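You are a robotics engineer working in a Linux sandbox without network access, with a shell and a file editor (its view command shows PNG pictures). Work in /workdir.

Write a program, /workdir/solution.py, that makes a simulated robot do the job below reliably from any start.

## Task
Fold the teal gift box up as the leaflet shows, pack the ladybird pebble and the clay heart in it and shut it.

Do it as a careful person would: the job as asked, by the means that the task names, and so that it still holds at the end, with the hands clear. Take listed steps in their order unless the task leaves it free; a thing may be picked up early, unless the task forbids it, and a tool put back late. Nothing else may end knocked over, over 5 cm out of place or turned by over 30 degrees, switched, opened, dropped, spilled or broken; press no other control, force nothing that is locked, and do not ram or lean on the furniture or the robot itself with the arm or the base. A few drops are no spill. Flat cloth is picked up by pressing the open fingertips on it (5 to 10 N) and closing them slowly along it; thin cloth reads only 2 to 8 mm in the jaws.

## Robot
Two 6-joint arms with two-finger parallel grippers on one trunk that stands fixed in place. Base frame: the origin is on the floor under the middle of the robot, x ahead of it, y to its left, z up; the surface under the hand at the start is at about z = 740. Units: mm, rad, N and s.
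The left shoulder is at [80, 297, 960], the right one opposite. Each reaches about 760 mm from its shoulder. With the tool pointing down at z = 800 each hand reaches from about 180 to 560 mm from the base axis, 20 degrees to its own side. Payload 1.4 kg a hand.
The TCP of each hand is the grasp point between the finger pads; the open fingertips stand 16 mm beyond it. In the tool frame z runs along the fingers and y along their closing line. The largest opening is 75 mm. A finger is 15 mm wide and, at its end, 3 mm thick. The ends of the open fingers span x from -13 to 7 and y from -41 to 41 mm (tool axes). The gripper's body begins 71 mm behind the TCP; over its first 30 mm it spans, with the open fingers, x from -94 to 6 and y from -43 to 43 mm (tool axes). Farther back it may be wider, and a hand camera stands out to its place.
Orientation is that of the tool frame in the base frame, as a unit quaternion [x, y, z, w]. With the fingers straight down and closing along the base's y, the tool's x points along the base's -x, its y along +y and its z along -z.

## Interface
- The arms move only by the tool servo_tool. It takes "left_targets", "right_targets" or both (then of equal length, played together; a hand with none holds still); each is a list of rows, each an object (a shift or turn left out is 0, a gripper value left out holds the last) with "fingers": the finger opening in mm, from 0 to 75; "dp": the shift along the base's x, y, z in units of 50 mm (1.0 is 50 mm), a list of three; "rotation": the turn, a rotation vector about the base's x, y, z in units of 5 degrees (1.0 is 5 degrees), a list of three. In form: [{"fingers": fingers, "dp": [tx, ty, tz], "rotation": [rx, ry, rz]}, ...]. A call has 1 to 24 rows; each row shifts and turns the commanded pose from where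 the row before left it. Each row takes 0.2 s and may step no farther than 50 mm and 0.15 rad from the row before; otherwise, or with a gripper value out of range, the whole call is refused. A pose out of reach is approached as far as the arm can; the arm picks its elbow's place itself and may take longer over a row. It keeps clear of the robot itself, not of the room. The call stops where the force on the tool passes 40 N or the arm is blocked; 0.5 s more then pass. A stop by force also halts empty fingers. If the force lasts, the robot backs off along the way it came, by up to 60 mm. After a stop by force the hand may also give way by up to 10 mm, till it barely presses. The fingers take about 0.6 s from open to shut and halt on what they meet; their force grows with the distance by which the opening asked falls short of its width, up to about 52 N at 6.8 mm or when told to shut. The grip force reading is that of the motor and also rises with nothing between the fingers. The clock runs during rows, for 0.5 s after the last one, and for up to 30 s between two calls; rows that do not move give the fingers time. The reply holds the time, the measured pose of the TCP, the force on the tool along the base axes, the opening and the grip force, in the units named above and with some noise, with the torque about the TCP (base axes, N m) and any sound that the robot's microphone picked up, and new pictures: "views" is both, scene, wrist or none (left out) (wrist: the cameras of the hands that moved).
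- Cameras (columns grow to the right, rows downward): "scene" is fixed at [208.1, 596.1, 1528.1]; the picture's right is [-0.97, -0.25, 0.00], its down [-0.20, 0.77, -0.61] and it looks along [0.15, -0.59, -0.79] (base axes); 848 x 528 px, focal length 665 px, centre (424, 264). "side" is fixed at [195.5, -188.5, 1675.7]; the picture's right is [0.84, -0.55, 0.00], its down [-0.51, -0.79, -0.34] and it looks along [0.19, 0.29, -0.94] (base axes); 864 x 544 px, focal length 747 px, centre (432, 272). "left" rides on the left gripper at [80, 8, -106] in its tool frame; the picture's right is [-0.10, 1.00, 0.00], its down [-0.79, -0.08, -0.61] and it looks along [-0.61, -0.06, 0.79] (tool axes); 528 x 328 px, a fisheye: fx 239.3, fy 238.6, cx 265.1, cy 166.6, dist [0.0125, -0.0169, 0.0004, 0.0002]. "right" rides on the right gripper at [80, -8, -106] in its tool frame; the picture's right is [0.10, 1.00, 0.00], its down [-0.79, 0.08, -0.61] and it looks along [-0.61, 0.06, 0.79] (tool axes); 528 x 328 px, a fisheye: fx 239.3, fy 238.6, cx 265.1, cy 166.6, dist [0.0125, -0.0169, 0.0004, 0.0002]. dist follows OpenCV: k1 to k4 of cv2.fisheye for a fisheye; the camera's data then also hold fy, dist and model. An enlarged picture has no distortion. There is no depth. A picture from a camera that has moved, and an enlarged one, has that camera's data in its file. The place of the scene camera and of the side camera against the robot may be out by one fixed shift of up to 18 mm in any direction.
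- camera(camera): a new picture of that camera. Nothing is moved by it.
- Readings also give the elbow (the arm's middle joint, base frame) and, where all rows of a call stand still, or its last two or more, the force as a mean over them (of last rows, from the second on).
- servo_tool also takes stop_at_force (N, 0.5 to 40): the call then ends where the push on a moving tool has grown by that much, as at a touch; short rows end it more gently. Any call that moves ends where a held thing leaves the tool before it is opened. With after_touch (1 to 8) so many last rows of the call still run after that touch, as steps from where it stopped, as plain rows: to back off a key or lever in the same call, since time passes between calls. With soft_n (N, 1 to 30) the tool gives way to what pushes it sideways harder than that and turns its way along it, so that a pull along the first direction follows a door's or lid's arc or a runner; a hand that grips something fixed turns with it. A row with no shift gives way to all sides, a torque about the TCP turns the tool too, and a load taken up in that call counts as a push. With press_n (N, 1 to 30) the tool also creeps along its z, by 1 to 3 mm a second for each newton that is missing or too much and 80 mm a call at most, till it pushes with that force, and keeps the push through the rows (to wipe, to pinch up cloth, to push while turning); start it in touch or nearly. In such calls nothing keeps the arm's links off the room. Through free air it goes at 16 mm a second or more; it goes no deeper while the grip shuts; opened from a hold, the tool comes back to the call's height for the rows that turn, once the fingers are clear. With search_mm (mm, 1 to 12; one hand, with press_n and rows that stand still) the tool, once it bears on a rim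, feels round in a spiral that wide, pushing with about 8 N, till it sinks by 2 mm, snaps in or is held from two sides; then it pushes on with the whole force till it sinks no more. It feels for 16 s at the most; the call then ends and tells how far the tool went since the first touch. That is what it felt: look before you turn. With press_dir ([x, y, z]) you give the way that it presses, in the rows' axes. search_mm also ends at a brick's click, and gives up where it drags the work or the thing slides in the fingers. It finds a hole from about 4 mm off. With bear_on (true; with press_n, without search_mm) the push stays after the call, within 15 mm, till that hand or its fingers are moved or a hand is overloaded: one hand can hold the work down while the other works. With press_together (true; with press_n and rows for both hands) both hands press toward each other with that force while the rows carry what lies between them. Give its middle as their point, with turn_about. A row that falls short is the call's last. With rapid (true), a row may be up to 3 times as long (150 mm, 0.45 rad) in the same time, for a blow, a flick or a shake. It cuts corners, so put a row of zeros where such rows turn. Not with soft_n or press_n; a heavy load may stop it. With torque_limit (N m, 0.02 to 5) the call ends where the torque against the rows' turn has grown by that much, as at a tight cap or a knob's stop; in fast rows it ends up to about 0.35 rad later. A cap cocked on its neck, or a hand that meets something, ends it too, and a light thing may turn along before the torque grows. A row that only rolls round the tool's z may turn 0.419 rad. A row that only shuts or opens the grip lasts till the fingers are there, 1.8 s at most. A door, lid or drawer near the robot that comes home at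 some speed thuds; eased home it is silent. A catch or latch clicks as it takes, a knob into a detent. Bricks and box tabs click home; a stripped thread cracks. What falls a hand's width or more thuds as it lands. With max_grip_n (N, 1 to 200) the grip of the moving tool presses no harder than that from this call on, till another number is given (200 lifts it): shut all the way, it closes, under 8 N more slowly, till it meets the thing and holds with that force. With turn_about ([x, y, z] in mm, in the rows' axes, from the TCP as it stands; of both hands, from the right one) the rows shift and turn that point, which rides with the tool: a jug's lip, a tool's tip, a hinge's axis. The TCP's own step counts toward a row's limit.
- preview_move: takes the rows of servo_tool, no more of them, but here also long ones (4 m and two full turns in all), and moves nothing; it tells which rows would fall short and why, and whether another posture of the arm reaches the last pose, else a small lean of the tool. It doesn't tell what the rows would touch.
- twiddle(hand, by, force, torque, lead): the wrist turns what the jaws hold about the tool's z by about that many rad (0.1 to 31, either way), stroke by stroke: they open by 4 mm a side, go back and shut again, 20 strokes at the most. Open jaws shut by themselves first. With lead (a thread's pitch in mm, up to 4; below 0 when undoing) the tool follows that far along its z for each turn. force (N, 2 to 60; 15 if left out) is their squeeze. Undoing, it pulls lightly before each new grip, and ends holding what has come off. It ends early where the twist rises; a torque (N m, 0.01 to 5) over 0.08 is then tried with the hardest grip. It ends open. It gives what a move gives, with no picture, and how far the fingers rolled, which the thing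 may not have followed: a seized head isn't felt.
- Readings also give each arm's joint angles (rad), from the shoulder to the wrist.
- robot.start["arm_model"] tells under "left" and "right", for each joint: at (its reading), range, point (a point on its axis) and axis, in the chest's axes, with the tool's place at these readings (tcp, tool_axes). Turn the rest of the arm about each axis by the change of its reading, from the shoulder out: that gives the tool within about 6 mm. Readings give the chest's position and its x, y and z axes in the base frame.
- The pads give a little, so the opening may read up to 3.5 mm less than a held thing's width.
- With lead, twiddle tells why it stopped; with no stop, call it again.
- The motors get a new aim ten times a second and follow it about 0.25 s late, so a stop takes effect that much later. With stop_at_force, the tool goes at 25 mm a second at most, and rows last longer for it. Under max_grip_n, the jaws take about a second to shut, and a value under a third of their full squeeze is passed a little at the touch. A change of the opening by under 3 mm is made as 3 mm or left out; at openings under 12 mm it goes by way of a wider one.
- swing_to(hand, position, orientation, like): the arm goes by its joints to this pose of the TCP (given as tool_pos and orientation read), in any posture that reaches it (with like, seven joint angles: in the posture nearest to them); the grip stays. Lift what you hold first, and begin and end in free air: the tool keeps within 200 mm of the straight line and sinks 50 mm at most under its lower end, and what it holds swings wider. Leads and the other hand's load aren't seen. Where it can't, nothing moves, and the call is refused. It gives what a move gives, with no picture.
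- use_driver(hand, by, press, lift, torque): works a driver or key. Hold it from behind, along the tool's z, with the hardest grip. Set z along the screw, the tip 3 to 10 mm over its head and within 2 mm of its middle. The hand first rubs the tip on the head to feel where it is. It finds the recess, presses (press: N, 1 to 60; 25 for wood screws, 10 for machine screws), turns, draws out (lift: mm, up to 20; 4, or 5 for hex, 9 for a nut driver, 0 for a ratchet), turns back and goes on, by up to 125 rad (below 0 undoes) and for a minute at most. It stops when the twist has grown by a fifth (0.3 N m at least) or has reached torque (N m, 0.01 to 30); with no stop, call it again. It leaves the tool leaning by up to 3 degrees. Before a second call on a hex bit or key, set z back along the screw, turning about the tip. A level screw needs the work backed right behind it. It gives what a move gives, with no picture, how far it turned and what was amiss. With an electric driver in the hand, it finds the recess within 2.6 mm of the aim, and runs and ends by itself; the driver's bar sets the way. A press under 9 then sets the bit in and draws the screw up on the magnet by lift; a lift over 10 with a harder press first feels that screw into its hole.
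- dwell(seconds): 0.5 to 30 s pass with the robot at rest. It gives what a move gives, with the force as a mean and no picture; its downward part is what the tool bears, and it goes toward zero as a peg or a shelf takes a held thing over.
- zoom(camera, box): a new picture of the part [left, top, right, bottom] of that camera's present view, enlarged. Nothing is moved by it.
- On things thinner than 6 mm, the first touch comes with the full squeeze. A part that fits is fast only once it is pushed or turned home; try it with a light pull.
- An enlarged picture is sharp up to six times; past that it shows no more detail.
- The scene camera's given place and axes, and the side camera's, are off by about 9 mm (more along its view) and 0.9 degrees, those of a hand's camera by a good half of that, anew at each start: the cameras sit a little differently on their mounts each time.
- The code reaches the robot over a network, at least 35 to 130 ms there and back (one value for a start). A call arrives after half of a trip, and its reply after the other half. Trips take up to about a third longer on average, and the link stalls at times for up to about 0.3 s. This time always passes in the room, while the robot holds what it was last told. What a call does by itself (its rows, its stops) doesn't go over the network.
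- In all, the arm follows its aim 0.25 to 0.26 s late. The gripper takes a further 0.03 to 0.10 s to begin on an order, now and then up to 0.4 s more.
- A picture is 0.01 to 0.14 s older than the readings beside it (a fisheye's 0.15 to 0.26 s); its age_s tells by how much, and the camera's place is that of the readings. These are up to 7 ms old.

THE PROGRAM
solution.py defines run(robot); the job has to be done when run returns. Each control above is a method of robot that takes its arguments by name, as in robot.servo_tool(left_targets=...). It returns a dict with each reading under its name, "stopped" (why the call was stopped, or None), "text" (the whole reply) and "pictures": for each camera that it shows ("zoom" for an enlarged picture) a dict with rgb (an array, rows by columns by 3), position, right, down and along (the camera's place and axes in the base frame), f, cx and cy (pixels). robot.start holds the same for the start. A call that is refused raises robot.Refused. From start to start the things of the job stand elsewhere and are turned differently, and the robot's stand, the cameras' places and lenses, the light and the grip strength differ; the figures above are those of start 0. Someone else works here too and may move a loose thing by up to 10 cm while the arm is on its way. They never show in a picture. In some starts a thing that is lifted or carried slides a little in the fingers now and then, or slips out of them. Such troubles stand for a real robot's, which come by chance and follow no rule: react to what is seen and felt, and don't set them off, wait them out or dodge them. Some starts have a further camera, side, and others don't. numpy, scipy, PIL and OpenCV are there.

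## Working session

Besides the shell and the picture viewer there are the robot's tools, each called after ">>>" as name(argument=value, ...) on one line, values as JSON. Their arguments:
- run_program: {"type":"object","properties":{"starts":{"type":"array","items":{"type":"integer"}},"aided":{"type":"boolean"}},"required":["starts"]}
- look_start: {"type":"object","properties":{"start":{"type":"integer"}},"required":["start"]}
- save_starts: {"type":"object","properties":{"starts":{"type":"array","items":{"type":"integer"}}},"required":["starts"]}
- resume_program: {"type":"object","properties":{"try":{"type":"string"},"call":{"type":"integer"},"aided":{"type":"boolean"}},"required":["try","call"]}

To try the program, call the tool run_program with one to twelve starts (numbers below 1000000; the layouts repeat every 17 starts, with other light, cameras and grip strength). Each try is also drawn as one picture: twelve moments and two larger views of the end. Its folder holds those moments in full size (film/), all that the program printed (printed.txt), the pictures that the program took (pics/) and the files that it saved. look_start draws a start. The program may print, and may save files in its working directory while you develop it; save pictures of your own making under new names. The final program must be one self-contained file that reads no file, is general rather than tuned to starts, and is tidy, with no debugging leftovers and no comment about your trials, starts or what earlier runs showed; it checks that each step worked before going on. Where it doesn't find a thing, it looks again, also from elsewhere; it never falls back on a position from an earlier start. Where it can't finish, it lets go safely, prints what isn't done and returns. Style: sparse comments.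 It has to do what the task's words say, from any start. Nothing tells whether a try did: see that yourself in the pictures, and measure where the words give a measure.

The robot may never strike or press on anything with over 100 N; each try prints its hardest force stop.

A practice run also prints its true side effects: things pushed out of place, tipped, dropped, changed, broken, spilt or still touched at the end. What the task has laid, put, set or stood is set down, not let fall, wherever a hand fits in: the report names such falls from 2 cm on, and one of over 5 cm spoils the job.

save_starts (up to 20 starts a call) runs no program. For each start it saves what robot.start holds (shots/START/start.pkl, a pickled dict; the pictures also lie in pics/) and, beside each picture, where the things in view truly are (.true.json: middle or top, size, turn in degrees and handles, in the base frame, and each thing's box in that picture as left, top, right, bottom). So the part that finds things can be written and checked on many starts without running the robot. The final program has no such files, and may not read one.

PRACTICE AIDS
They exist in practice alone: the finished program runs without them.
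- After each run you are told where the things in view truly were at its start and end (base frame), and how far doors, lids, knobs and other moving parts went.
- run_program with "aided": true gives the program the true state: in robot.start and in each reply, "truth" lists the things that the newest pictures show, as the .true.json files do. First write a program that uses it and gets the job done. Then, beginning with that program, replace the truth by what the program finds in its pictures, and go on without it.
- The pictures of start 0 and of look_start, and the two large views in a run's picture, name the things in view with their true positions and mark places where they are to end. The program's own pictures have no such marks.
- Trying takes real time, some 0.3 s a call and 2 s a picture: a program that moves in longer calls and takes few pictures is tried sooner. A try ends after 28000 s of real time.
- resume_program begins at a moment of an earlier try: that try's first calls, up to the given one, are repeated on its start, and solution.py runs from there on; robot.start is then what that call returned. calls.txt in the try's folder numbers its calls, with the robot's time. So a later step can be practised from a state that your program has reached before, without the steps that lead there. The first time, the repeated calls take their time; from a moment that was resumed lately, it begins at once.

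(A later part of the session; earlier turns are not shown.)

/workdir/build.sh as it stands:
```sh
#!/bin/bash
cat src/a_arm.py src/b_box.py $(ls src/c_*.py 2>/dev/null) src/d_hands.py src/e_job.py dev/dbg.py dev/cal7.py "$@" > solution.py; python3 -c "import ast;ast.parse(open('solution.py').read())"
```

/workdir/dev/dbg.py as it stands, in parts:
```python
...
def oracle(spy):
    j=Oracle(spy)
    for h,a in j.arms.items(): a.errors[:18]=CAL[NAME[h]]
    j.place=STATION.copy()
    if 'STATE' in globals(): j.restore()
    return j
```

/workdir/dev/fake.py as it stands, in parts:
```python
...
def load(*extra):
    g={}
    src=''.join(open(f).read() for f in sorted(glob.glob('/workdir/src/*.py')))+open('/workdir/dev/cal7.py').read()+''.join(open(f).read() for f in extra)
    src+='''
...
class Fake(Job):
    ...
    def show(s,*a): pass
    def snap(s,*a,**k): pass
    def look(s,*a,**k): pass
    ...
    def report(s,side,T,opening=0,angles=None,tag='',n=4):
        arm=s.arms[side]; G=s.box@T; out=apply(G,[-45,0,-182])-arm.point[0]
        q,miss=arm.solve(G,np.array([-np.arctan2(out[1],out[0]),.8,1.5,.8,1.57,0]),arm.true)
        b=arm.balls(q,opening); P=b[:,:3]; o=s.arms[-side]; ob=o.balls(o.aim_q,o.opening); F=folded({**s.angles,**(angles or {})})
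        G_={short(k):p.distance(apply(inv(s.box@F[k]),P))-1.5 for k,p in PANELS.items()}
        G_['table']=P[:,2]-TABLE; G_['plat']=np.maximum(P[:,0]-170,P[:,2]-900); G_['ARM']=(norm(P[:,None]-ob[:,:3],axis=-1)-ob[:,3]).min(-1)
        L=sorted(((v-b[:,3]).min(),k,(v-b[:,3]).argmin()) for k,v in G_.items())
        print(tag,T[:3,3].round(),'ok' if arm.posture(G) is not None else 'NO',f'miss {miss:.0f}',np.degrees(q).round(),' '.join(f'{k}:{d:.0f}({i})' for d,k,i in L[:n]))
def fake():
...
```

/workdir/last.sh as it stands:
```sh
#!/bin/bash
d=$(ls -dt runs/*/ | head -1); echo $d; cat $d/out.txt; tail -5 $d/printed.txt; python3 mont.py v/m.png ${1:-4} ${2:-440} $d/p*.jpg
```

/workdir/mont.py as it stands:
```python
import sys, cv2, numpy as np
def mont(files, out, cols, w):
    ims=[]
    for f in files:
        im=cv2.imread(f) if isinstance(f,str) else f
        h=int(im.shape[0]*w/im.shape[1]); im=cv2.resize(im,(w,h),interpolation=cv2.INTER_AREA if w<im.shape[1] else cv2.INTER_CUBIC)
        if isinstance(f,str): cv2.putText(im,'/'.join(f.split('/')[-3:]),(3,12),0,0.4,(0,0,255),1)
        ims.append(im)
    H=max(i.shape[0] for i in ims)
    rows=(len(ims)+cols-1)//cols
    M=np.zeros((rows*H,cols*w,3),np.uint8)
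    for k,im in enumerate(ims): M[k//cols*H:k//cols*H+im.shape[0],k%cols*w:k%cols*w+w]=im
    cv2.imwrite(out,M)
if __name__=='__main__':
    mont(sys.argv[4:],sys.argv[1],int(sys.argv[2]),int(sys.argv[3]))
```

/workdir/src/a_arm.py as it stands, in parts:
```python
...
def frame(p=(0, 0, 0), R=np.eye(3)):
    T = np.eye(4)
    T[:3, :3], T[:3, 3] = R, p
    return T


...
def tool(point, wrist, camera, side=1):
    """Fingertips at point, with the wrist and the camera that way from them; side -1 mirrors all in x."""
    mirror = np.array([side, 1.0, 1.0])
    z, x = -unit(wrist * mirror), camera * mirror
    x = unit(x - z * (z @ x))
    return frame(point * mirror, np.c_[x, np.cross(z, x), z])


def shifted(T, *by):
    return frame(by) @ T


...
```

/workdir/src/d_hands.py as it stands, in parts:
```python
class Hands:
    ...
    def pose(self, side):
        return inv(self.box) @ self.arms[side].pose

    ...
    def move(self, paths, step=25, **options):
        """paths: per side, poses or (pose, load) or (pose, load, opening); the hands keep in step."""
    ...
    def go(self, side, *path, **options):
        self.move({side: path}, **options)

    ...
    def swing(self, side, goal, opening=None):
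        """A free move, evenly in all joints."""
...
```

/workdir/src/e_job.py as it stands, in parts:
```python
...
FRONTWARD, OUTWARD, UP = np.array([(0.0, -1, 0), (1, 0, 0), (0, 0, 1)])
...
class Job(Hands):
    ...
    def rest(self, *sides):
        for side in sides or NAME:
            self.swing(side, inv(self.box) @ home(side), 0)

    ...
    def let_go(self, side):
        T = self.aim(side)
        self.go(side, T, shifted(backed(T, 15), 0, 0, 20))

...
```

View /workdir/v/m.png

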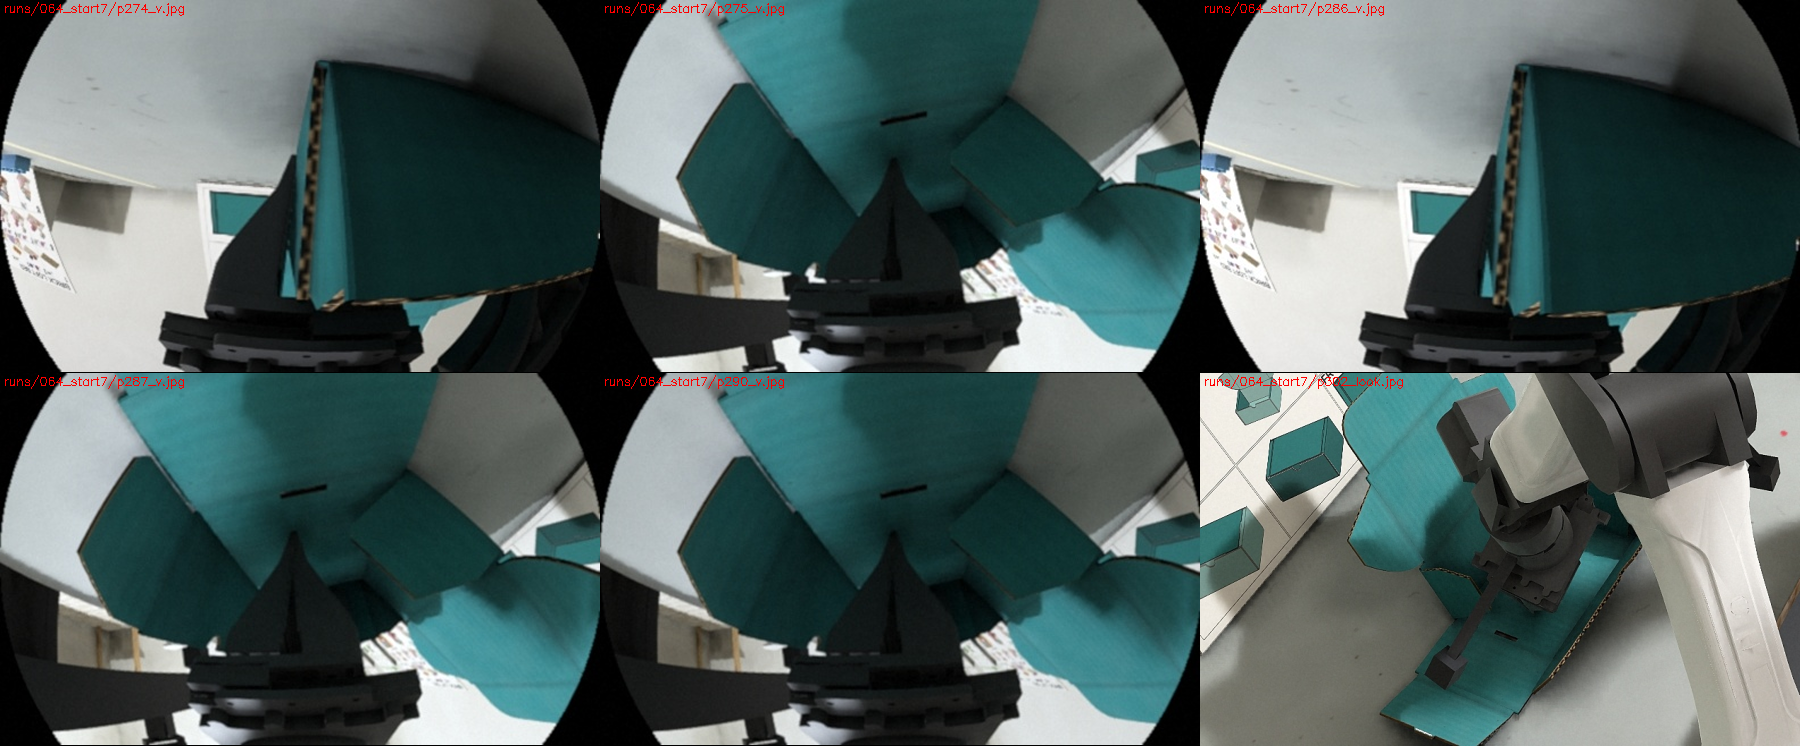

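```bash
cd /workdir && cat > dev/x2.py <<'E'
def main(spy):
    j=oracle(spy); j.let_go(-1); j.rest()
    R=tool((72,74,22),(1,.12,.62),OUTWARD,1)
    L=tool((-62,-90,44),(.7,-.5,1),FRONTWARD,-1)
    j.swing(1,shifted(R,40,8,20),0); j.go(1,shifted(R,0,8,0),R); j.show('R',1)
    j.swing(-1,shifted(L,0,-15,30),0); j.go(-1,shifted(L,0,-10,0),L); j.snap('L',1,-1)
    for f in (3,6,9,12,15,18,21,24):
        P={h:frame(j.pose(h)[:3,3]*(0,1,0)+T[:3,3]*(1,0,1),T[:3,:3]) for h,T in ((1,R),(-1,L))}
        j.move({1:[(P[1],(0,-f,-1))]*2,-1:[(P[-1],(0,f,0))]*2}); j.show('p',1,-1); j.snap('p',-1)
    j.move({1:[R,shifted(R,40,8,20)],-1:[L,shifted(L,0,-15,30)]}); j.look()
E
cat > t10.py <<'E'
import sys; sys.path.insert(0,'dev'); from fake import load
globals().update(load('runs/064_start7/mark_roll.txt'))
j=fake(); j.let_go(-1); j.rest()
for w in ((1,.12,.62),(1,.3,.62),(1,0,.5),(1,.2,.4)):
  for c in (OUTWARD,FRONTWARD,UP):
    j.report(1,tool((72,74,22),w,c,1),tag=(w,c),n=6)
j.report(-1,tool((-62,-90,44),(.7,-.5,1),FRONTWARD,-1))
E
python3 t10.py
```

```text
((1, 0.12, 0.62), array([1., 0., 0.])) [72. 74. 22.] ok miss 0 [ 14.  53.  88.  26.  34. -68.] wR:-16(15) table:-14(29) back:-4(3) beR:-3(1) lid:4(3) tR:14(4)
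((1, 0.12, 0.62), array([ 0., -1.,  0.])) [72. 74. 22.] ok miss 0 [11. 66. 72. 35. 34.  6.] wR:-3(18) back:4(0) beR:4(1) lid:13(1) oR:18(0) table:20(0)
((1, 0.12, 0.62), array([0., 0., 1.])) [72. 74. 22.] ok miss 0 [ 8. 64. 86. 27. 33. 87.] table:-11(24) back:4(0) beR:4(1) oR:16(1) wR:17(4) lid:18(1)
((1, 0.3, 0.62), array([1., 0., 0.])) [72. 74. 22.] ok miss 0 [ 14.  66.  63.  55.  33. -70.] wR:-21(7) table:-8(29) beR:-1(3) back:-1(3) lid:5(3) oR:19(0)
((1, 0.3, 0.62), array([ 0., -1.,  0.])) [72. 74. 22.] ok miss 0 [12. 80. 44. 65. 33. -7.] wR:-5(18) back:5(0) beR:5(0) lid:14(1) oR:19(0) table:20(0)
((1, 0.3, 0.62), array([0., 0., 1.])) [72. 74. 22.] ok miss 0 [ 9. 74. 64. 55. 34. 69.] table:-13(24) back:5(0) beR:5(0) wR:16(28) lid:18(1) oR:19(1)
((1, 0, 0.5), array([1., 0., 0.])) [72. 74. 22.] ok miss 0 [ 14.  48. 103.   3.  31. -67.] table:-30(29) back:-4(1) beR:-4(1) wR:-4(13) lid:8(3) oR:11(5)
((1, 0, 0.5), array([ 0., -1.,  0.])) [72. 74. 22.] ok miss 0 [10. 61. 86. 13. 30. 16.] back:4(0) beR:4(1) wR:7(18) lid:14(1) oR:18(0) table:19(0)
((1, 0, 0.5), array([0., 0., 1.])) [72. 74. 22.] ok miss 0 [  8.  62.  98.   4.  29. 102.] table:-22(22) back:4(1) beR:4(1) oR:14(1) lid:20(1) base:21(3)
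((1, 0.2, 0.4), array([1., 0., 0.])) [72. 74. 22.] ok miss 0 [ 12.  64.  73.  43.  23. -67.] table:-34(29) wR:-22(7) beR:1(1) back:1(1) lid:11(1) oR:18(1)
((1, 0.2, 0.4), array([ 0., -1.,  0.])) [72. 74. 22.] ok miss 0 [10. 77. 56. 52. 23. -6.] back:5(0) beR:5(0) wR:7(18) table:8(22) lid:16(1) oR:19(0)
((1, 0.2, 0.4), array([0., 0., 1.])) [72. 74. 22.] ok miss 0 [ 8. 75. 71. 44. 24. 73.] table:-33(24) back:5(0) beR:5(0) oR:17(1) wR:19(29) lid:21(1)
 [ 62. -90.  44.] NO miss 0 [ 48.  27. 130. -17.  85.  58.] plat:-21(29) front:2(1) feR:18(0) tR:29(3)
```

```bash
cd /workdir && sed -i 's/R=tool((72,74,22),(1,.12,.62),OUTWARD,1)/R=tool((70,83,38),(1,0.05,.42),FRONTWARD,1)/; s/L=tool((-62,-90,44),(.7,-.5,1),FRONTWARD,-1)/L=tool((-62,-88,44),(.7,-.3,1),OUTWARD,-1)/' dev/x2.py && ./build.sh runs/064_start7/mark_roll.txt dev/x2.py
```

```text
(no output)
```

>>> resume_program(try="064_start7", call=302, aided=true)

```text
start 7: the program ran to its end; ended at 453 s after 31 calls; force stops 0; side effects: none; picture: runs/065_start7/film.png
truly, at the start (base frame, mm): teal gift box middle [364.0, -8.0, 741.0], turned -98.0 degrees; ladybird pebble middle [286.0, 249.0, 751.0], turned -126.0 degrees; teal gift box inside top [368.0, -8.0, 743.0], turned -98.0 degrees; clay heart middle [290.0, -398.0, 748.0], turned -104.0 degrees; teal gift box right inner wall middle [340.0, -187.0, 741.0], turned to -0.0 degrees (shut 90.0, open 0.0); teal gift box right wall top middle [345.0, -154.0, 741.0], turned to -0.0 degrees (shut 90.0, open 0.0); teal gift box right outer wall middle [349.0, -121.0, 741.0], turned to -0.0 degrees (shut 90.0, open 0.0); teal gift box right back ear middle [428.0, -118.0, 741.0], turned to 0.0 degrees (shut 90.0, open 0.0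); teal gift box right lid wing middle [507.0, -122.0, 741.0], turned to 0.0 degrees (shut 90.0, open 0.0); teal gift box right front ear middle [273.0, -98.0, 741.0], turned to -0.0 degrees (shut 90.0, open 0.0); teal gift box left front ear middle [300.0, 103.0, 741.0], turned to -0.0 degrees (shut 90.0, open 0.0); teal gift box front wall middle [286.0, 3.0, 741.0], turned to 0.0 degrees (shut 90.0, open 0.0); teal gift box back wall middle [443.0, -18.0, 741.0], turned to -0.0 degrees (shut 90.0, open 0.0); teal gift box left outer wall middle [379.0, 105.0, 741.0], turned to -0.0 degrees (shut 90.0, open 0.0); teal gift box left wall top middle [384.0, 139.0, 741.0], turned to -0.0 degrees (shut 90.0, open 0.0); teal gift box lid middle [520.0, -28.0, 741.0], turned to -0.0 degrees (shut 90.0, open 0.0)
truly, at the end (base frame, mm): teal gift box middle [403.0, 0.0, 741.0], turned -93.0 degrees; ladybird pebble middle [286.0, 249.0, 751.0], turned -126.0 degrees; teal gift box inside top [407.0, 0.0, 743.0], turned -93.0 degrees; clay heart middle [290.0, -398.0, 748.0], turned -104.0 degrees; teal gift box right lid wing middle [470.0, -98.0, 847.0], turned to 1.3 degrees (shut 90.0, open 0.0); teal gift box right back ear middle [434.0, -83.0, 774.0], turned to 87.0 degrees (shut 90.0, open 0.0); teal gift box right front ear middle [360.0, -78.0, 776.0], turned to 88.8 degrees (shut 90.0, open 0.0); teal gift box front wall middle [344.0, 3.0, 770.0], turned to 69.7 degrees (shut 90.0, open 0.0); teal gift box right wall top middle [397.0, -118.0, 795.0], turned to 48.1 degrees (shut 90.0, open 0.0); teal gift box right inner wall middle [399.0, -88.0, 805.0], turned to 64.2 degrees (shut 90.0, open 0.0); teal gift box right outer wall middle [398.0, -101.0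, 766.0], turned to 54.3 degrees (shut 90.0, open 0.0); teal gift box lid middle [476.0, -4.0, 847.0], turned to 0.1 degrees (shut 90.0, open 0.0); teal gift box back wall middle [459.0, -3.0, 771.0], turned to 77.5 degrees (shut 90.0, open 0.0); teal gift box tuck flap middle [492.0, -4.0, 920.0], turned to -0.6 degrees (shut 90.0, open 0.0); teal gift box left front ear middle [349.0, 104.0, 769.0], turned to -1.3 degrees (shut 90.0, open 0.0); teal gift box left back ear middle [442.0, 76.0, 774.0], turned to 95.7 degrees (shut 90.0, open 0.0)
truly, parts that move: teal gift box right inner wall turns from 90 (shut) to 0 (open) degrees: -0 at the start, -0 to 110.8 on the way, 64.2 at the end; teal gift box right wall top turns from 90 (shut) to 0 (open) degrees: -0 at the start, -0 to 85.5 on the way, 48.1 at the end; teal gift box right outer wall turns from 90 (shut) to 0 (open) degrees: -0 at the start, -0 to 89.8 on the way, 54.3 at the end; teal gift box right back ear turns from 90 (shut) to 0 (open) degrees: 0 at the start, 0 to 89.4 on the way, 87 at the end; teal gift box right lid wing turns from 90 (shut) to 0 (open) degrees: 0 at the start, 0 to 1.3 on the way, 1.3 at the end; teal gift box right front ear turns from 90 (shut) to 0 (open) degrees: -0 at the start, -0 to 89.4 on the way, 88.8 at the end; teal gift box left front ear turns from 90 (shut) to 0 (open) degrees: -0 at the start, -1.3 to -0 on the way, -1.3 at the end; teal gift box front wall turns from 90 (shut) to 0 (open) degrees: 0 at the start, 0 to 71.8 on the way, 69.7 at the end
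```

```bash
cd /workdir && ./last.sh 6 320 | sed 's/ q \[.*//'
```

```text
runs/065_start7/
307 R R p [71.2 78.3 28.3] err [ 1.2 -4.7 -9.7] F [-0.1  6.7 -3.7] o 0.0 g 36.1
311 t=442 L [403.0, 1.0, 741.0] -90.0 0 front=60 back=60 beL=96 feR=89 beR=89 oR=89 tR=86 iR=94
312 p R p [70.3 66.6 26.7] err [  0.3 -11.6 -11.3] F [ 0.6  4.5 -2.7] o 0.0 g 36.4
312 p L p [ 58.  -85.1  44.2] err [-4.   7.9  0.2] F [ 2.7  1.4 -1.5] o 0.0 g 38.2
313 t=443 p [399.0, 3.0, 742.0] -93.0 0 front=61 back=60 beL=96 feR=89 beR=89 oR=89 tR=85 iR=94
314 p R p [70.9 58.2 27.8] err [  0.9  -8.4 -10.2] F [ 0.7  9.5 -1.6] o 0.0 g 36.5
314 p L p [ 57.  -78.7  46.9] err [-5.   6.4  2.9] F [-3.5 -7.8  1.2] o 0.0 g 38.3
315 t=444 p [398.0, 3.0, 742.0] -93.0 0 front=68 back=67 beL=96 feR=89 beR=89 oR=89 tR=84 iR=95
316 p R p [73.6 55.4 27.8] err [  3.6  -2.8 -10.2] F [ 2.8  8.5 -0.6] o 0.0 g 36.0
316 p L p [ 54.6 -77.3  46.9] err [-7.4  1.5  2.9] F [ -4.8 -13.6   2.3] o 0.0 g 37.5
317 t=445 p [399.0, 2.0, 742.0] -95.0 0 front=68 back=68 beL=96 feR=89 beR=89 oR=89 tR=83 iR=96
318 p R p [73.1 54.6 28. ] err [  3.1  -0.9 -10. ] F [ 1.2 15.6 -1.3] o 0.0 g 36.4
318 p L p [ 54.5 -75.1  48. ] err [-7.5  2.2  4. ] F [ -4.8 -15.8   0.8] o 0.0 g 37.9
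319 t=446 p [400.0, 2.0, 742.0] -96.0 0 front=69 back=68 beL=96 feR=89 beR=89 oR=89 tR=82 iR=98
320 p R p [73.3 52.5 28.4] err [ 3.3 -2.  -9.6] F [ 1.  14.4 -1.2] o 0.0 g 35.8
320 p L p [ 53.6 -73.9  48.2] err [-8.4  1.2  4.2] F [ -5.5 -18.8   3.9] o 0.0 g 38.0
321 t=447 p [400.0, 2.0, 742.0] -96.0 0 front=70 back=69 beL=96 feR=89 beR=89 oR=89 tR=80 iR=100
322 p R p [73.2 50.5 27.6] err [  3.2  -2.  -10.4] F [ 1.9 21.8 -2.9] o 0.0 g 36.0
322 p L p [ 53.1 -71.4  48.8] err [-8.9  2.5  4.8] F [ -5.4 -22.8   2.5] o 0.0 g 37.7
323 t=448 p [401.0, 2.0, 742.0] -96.0 0 front=70 back=70 beL=96 feR=89 beR=89 oR=89 tR=77 iR=102
324 p R p [73.6 49.6 28.2] err [ 3.6 -0.9 -9.8] F [ 2.  24.9 -2.7] o 0.0 g 36.2
324 p L p [ 51.1 -69.3  49.2] err [-10.8   2.    5.2] F [ -5.7 -25.5   3.8] o 0.0 g 37.1
325 t=449 p [402.0, 2.0, 742.0] -98.0 0 front=71 back=71 beL=96 feR=89 beR=89 oR=89 tR=75 iR=104
326 p R p [74.  48.7 28.5] err [ 4.  -0.9 -9.5] F [ 1.4 26.1 -1.4] o 0.0 g 36.3
326 p L p [ 50.4 -67.   49.9] err [-11.6   2.3   6. ] F [ -4.1 -29.7   4. ] o 0.0 g 37.7
327 t=450 p [404.0, 1.0, 741.0] -99.0 0 front=72 back=71 beL=96 feR=89 beR=89 oR=89 tR=72 iR=107
333 t=453 look [403.0, 0.0, 741.0] -93.0 0 front=70 back=78 beL=96 feR=89 beR=87 oR=54 tR=48 iR=64
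```

```bash
cd /workdir
sed -n '/^def main/,$p' runs/049_start7/solution.py; grep -v '^  >>' runs/049_start7/out.txt | cut -c1-230 | tail -32; python3 mont.py v/m.png 4 460 $(ls runs/049_start7/p*.jpg | tail -8)
```

```text
def main(spy):
    j=oracle(spy); j.let_go(-1)
    for s in (1,-1):
        j.hold(-s,45,0,(0,0,-20),(.65,-.1,1))
        for w in ('back','front'):
            j.trace=4*(s>0); j.fold_ear(s,w); j.trace=0; j.look()
        j.let_go(-s); j.rest(); j.look()
    j.mark('ears')
   160 4 [114.  43.  10.] e [-0. -7. -5.] [-1.  0.  0.] F [ 0.  4. -1.] o 0.0 g 41.0 [402.0, 1.0, 741.0] -91.0 front=70 back=76 beR=23 iR=18
   161 8 [102.  23.  17.] e [-4. -7. -3.] [-1.  1.  1.] F [ 1.  5. -3.] o 0.0 g 40.5 [402.0, 1.0, 741.0] -91.0 front=70 back=76 beR=62 iR=18
   162 12 [80. 17. 24.] e [-4. -3. -1.] [-0.  1.  1.] F [ 1.  2. -4.] o 0.0 g 40.6 [402.0, 1.0, 741.0] -91.0 front=70 back=72 beR=98 iR=18
   163 16 [57. 33. 29.] e [-2.  4.  4.] [1. 1. 0.] F [ 2. -2.  2.] o 0.0 g 40.8 [402.0, 1.0, 741.0] -91.0 front=70 back=67 beR=136
   164 20 [50. 46. 23.] e [1. 4. 2.] [ 1. -0. -1.] F [ 3. -6.  4.] o 0.0 g 40.6 [402.0, 1.0, 741.0] -91.0 front=70 back=59 beR=165
166 t=265 ear [402.0, 1.0, 741.0] -91.0 0 front=70 back=59 beR=165
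   167 4 [60. 26. 20.] e [ 1. -4. -5.] [-1. -0. -0.] F [-2.  3. -4.] o 0.0 g 41.3 [402.0, 1.0, 741.0] -91.0 front=70 back=60 beR=131 iR=18
   168 8 [83. 22. 28.] e [-1.  2.  2.] [ 0. -0.  0.] F [-0. -4.  2.] o 0.0 g 40.0 [402.0, 1.0, 741.0] -91.0 front=70 back=60 beR=97 iR=18
   169 12 [115.  13.  41.] e [-1. -2. -4.] [-0. -0. -0.] F [-2.  2. -3.] o 0.0 g 40.4 [402.0, 1.0, 741.0] -91.0 front=70 back=60 beR=96 iR=18
174 t=270 look [402.0, 1.0, 741.0] -91.0 0 front=70 back=60 beR=96 iR=18
   177 4 [112. -43.  19.] e [-2.  5.  3.] [1. 0. 0.] F [ 1. -4.  3.] o 0.0 g 41.0 [402.0, 1.0, 741.0] -91.0 front=82 back=60 iL=19 feR=22 beR=96 iR=18
   178 8 [106. -30.  21.] e [ 0.  0. -0.] [0. 0. 0.] F [ 2. -7.  1.] o 0.0 g 40.8 [402.0, 1.0, 741.0] -91.0 front=89 back=60 iL=19 feR=54 beR=96 iR=18
   179 12 [ 87. -29.  23.] e [ 3. -8. -3.] [-2. -0.  0.] F [ 5. -4. -1.] o 0.0 g 40.7 [402.0, 1.0, 741.0] -91.0 front=89 back=60 iL=19 feR=99 beR=96 iR=18
   180 16 [ 60. -31.  27.] e [-1. -3.  1.] [-0.  0.  0.] F [ 2. -1.  1.] o 0.0 g 40.8 [402.0, 1.0, 741.0] -91.0 front=63 back=60 iL=19 feR=134 beR=96 iR=18
   181 20 [ 49. -48.  20.] e [ 0. -5. -1.] [-1. -0.  0.] F [1. 3. 1.] o 0.0 g 41.0 [402.0, 1.0, 741.0] -91.0 front=60 back=60 iL=19 feR=165 beR=96 iR=18
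183 t=289 ear [402.0, 1.0, 741.0] -91.0 0 front=60 back=60 iL=19 feR=165 beR=96 iR=18
   184 4 [ 61. -26.  27.] e [-0.  2.  1.] [ 0. -0. -0.] F [ 2. -4.  2.] o 0.0 g 40.3 [402.0, 1.0, 741.0] -91.0 front=60 back=60 iL=19 feR=131 beR=96 iR=18
   185 8 [ 85. -23.  23.] e [ 1. -2. -3.] [-1. -0.  0.] F [-2.  6. -2.] o 0.0 g 40.9 [402.0, 1.0, 741.0] -91.0 front=60 back=60 iL=19 feR=98 beR=96 iR=18
   186 12 [114. -28.  45.] e [ 1. -2. -4.] [-0. -0.  0.] F [-3.  3. -2.] o 0.0 g 40.6 [402.0, 1.0, 741.0] -91.0 front=60 back=60 iL=19 feR=96 beR=96 iR=18
190 t=294 look [402.0, 1.0, 741.0] -91.0 0 front=60 back=60 iL=19 feR=96 beR=96 iR=18
197 t=305 look [402.0, 1.0, 741.0] -91.0 0 iL=19 feR=96 beR=96 iR=18
203 t=325 ear [402.0, 1.0, 741.0] -91.0 0 front=60 back=56 beL=164 feR=96 beR=96
208 t=329 look [402.0, 1.0, 741.0] -91.0 0 front=60 back=58 beL=96 iL=19 feR=96 beR=96
213 t=345 ear [402.0, 1.0, 741.0] -91.0 0 front=56 back=58 beL=96 iL=19 feR=96 beR=96 iR=18
218 t=349 look [402.0, 1.0, 741.0] -91.0 0 front=56 back=58 beL=96 iL=19 feR=96 beR=96 iR=18
225 t=361 look [402.0, 1.0, 741.0] -91.0 0 beL=96 iL=19 feR=96 beR=96 iR=18
MARK ears 225
```

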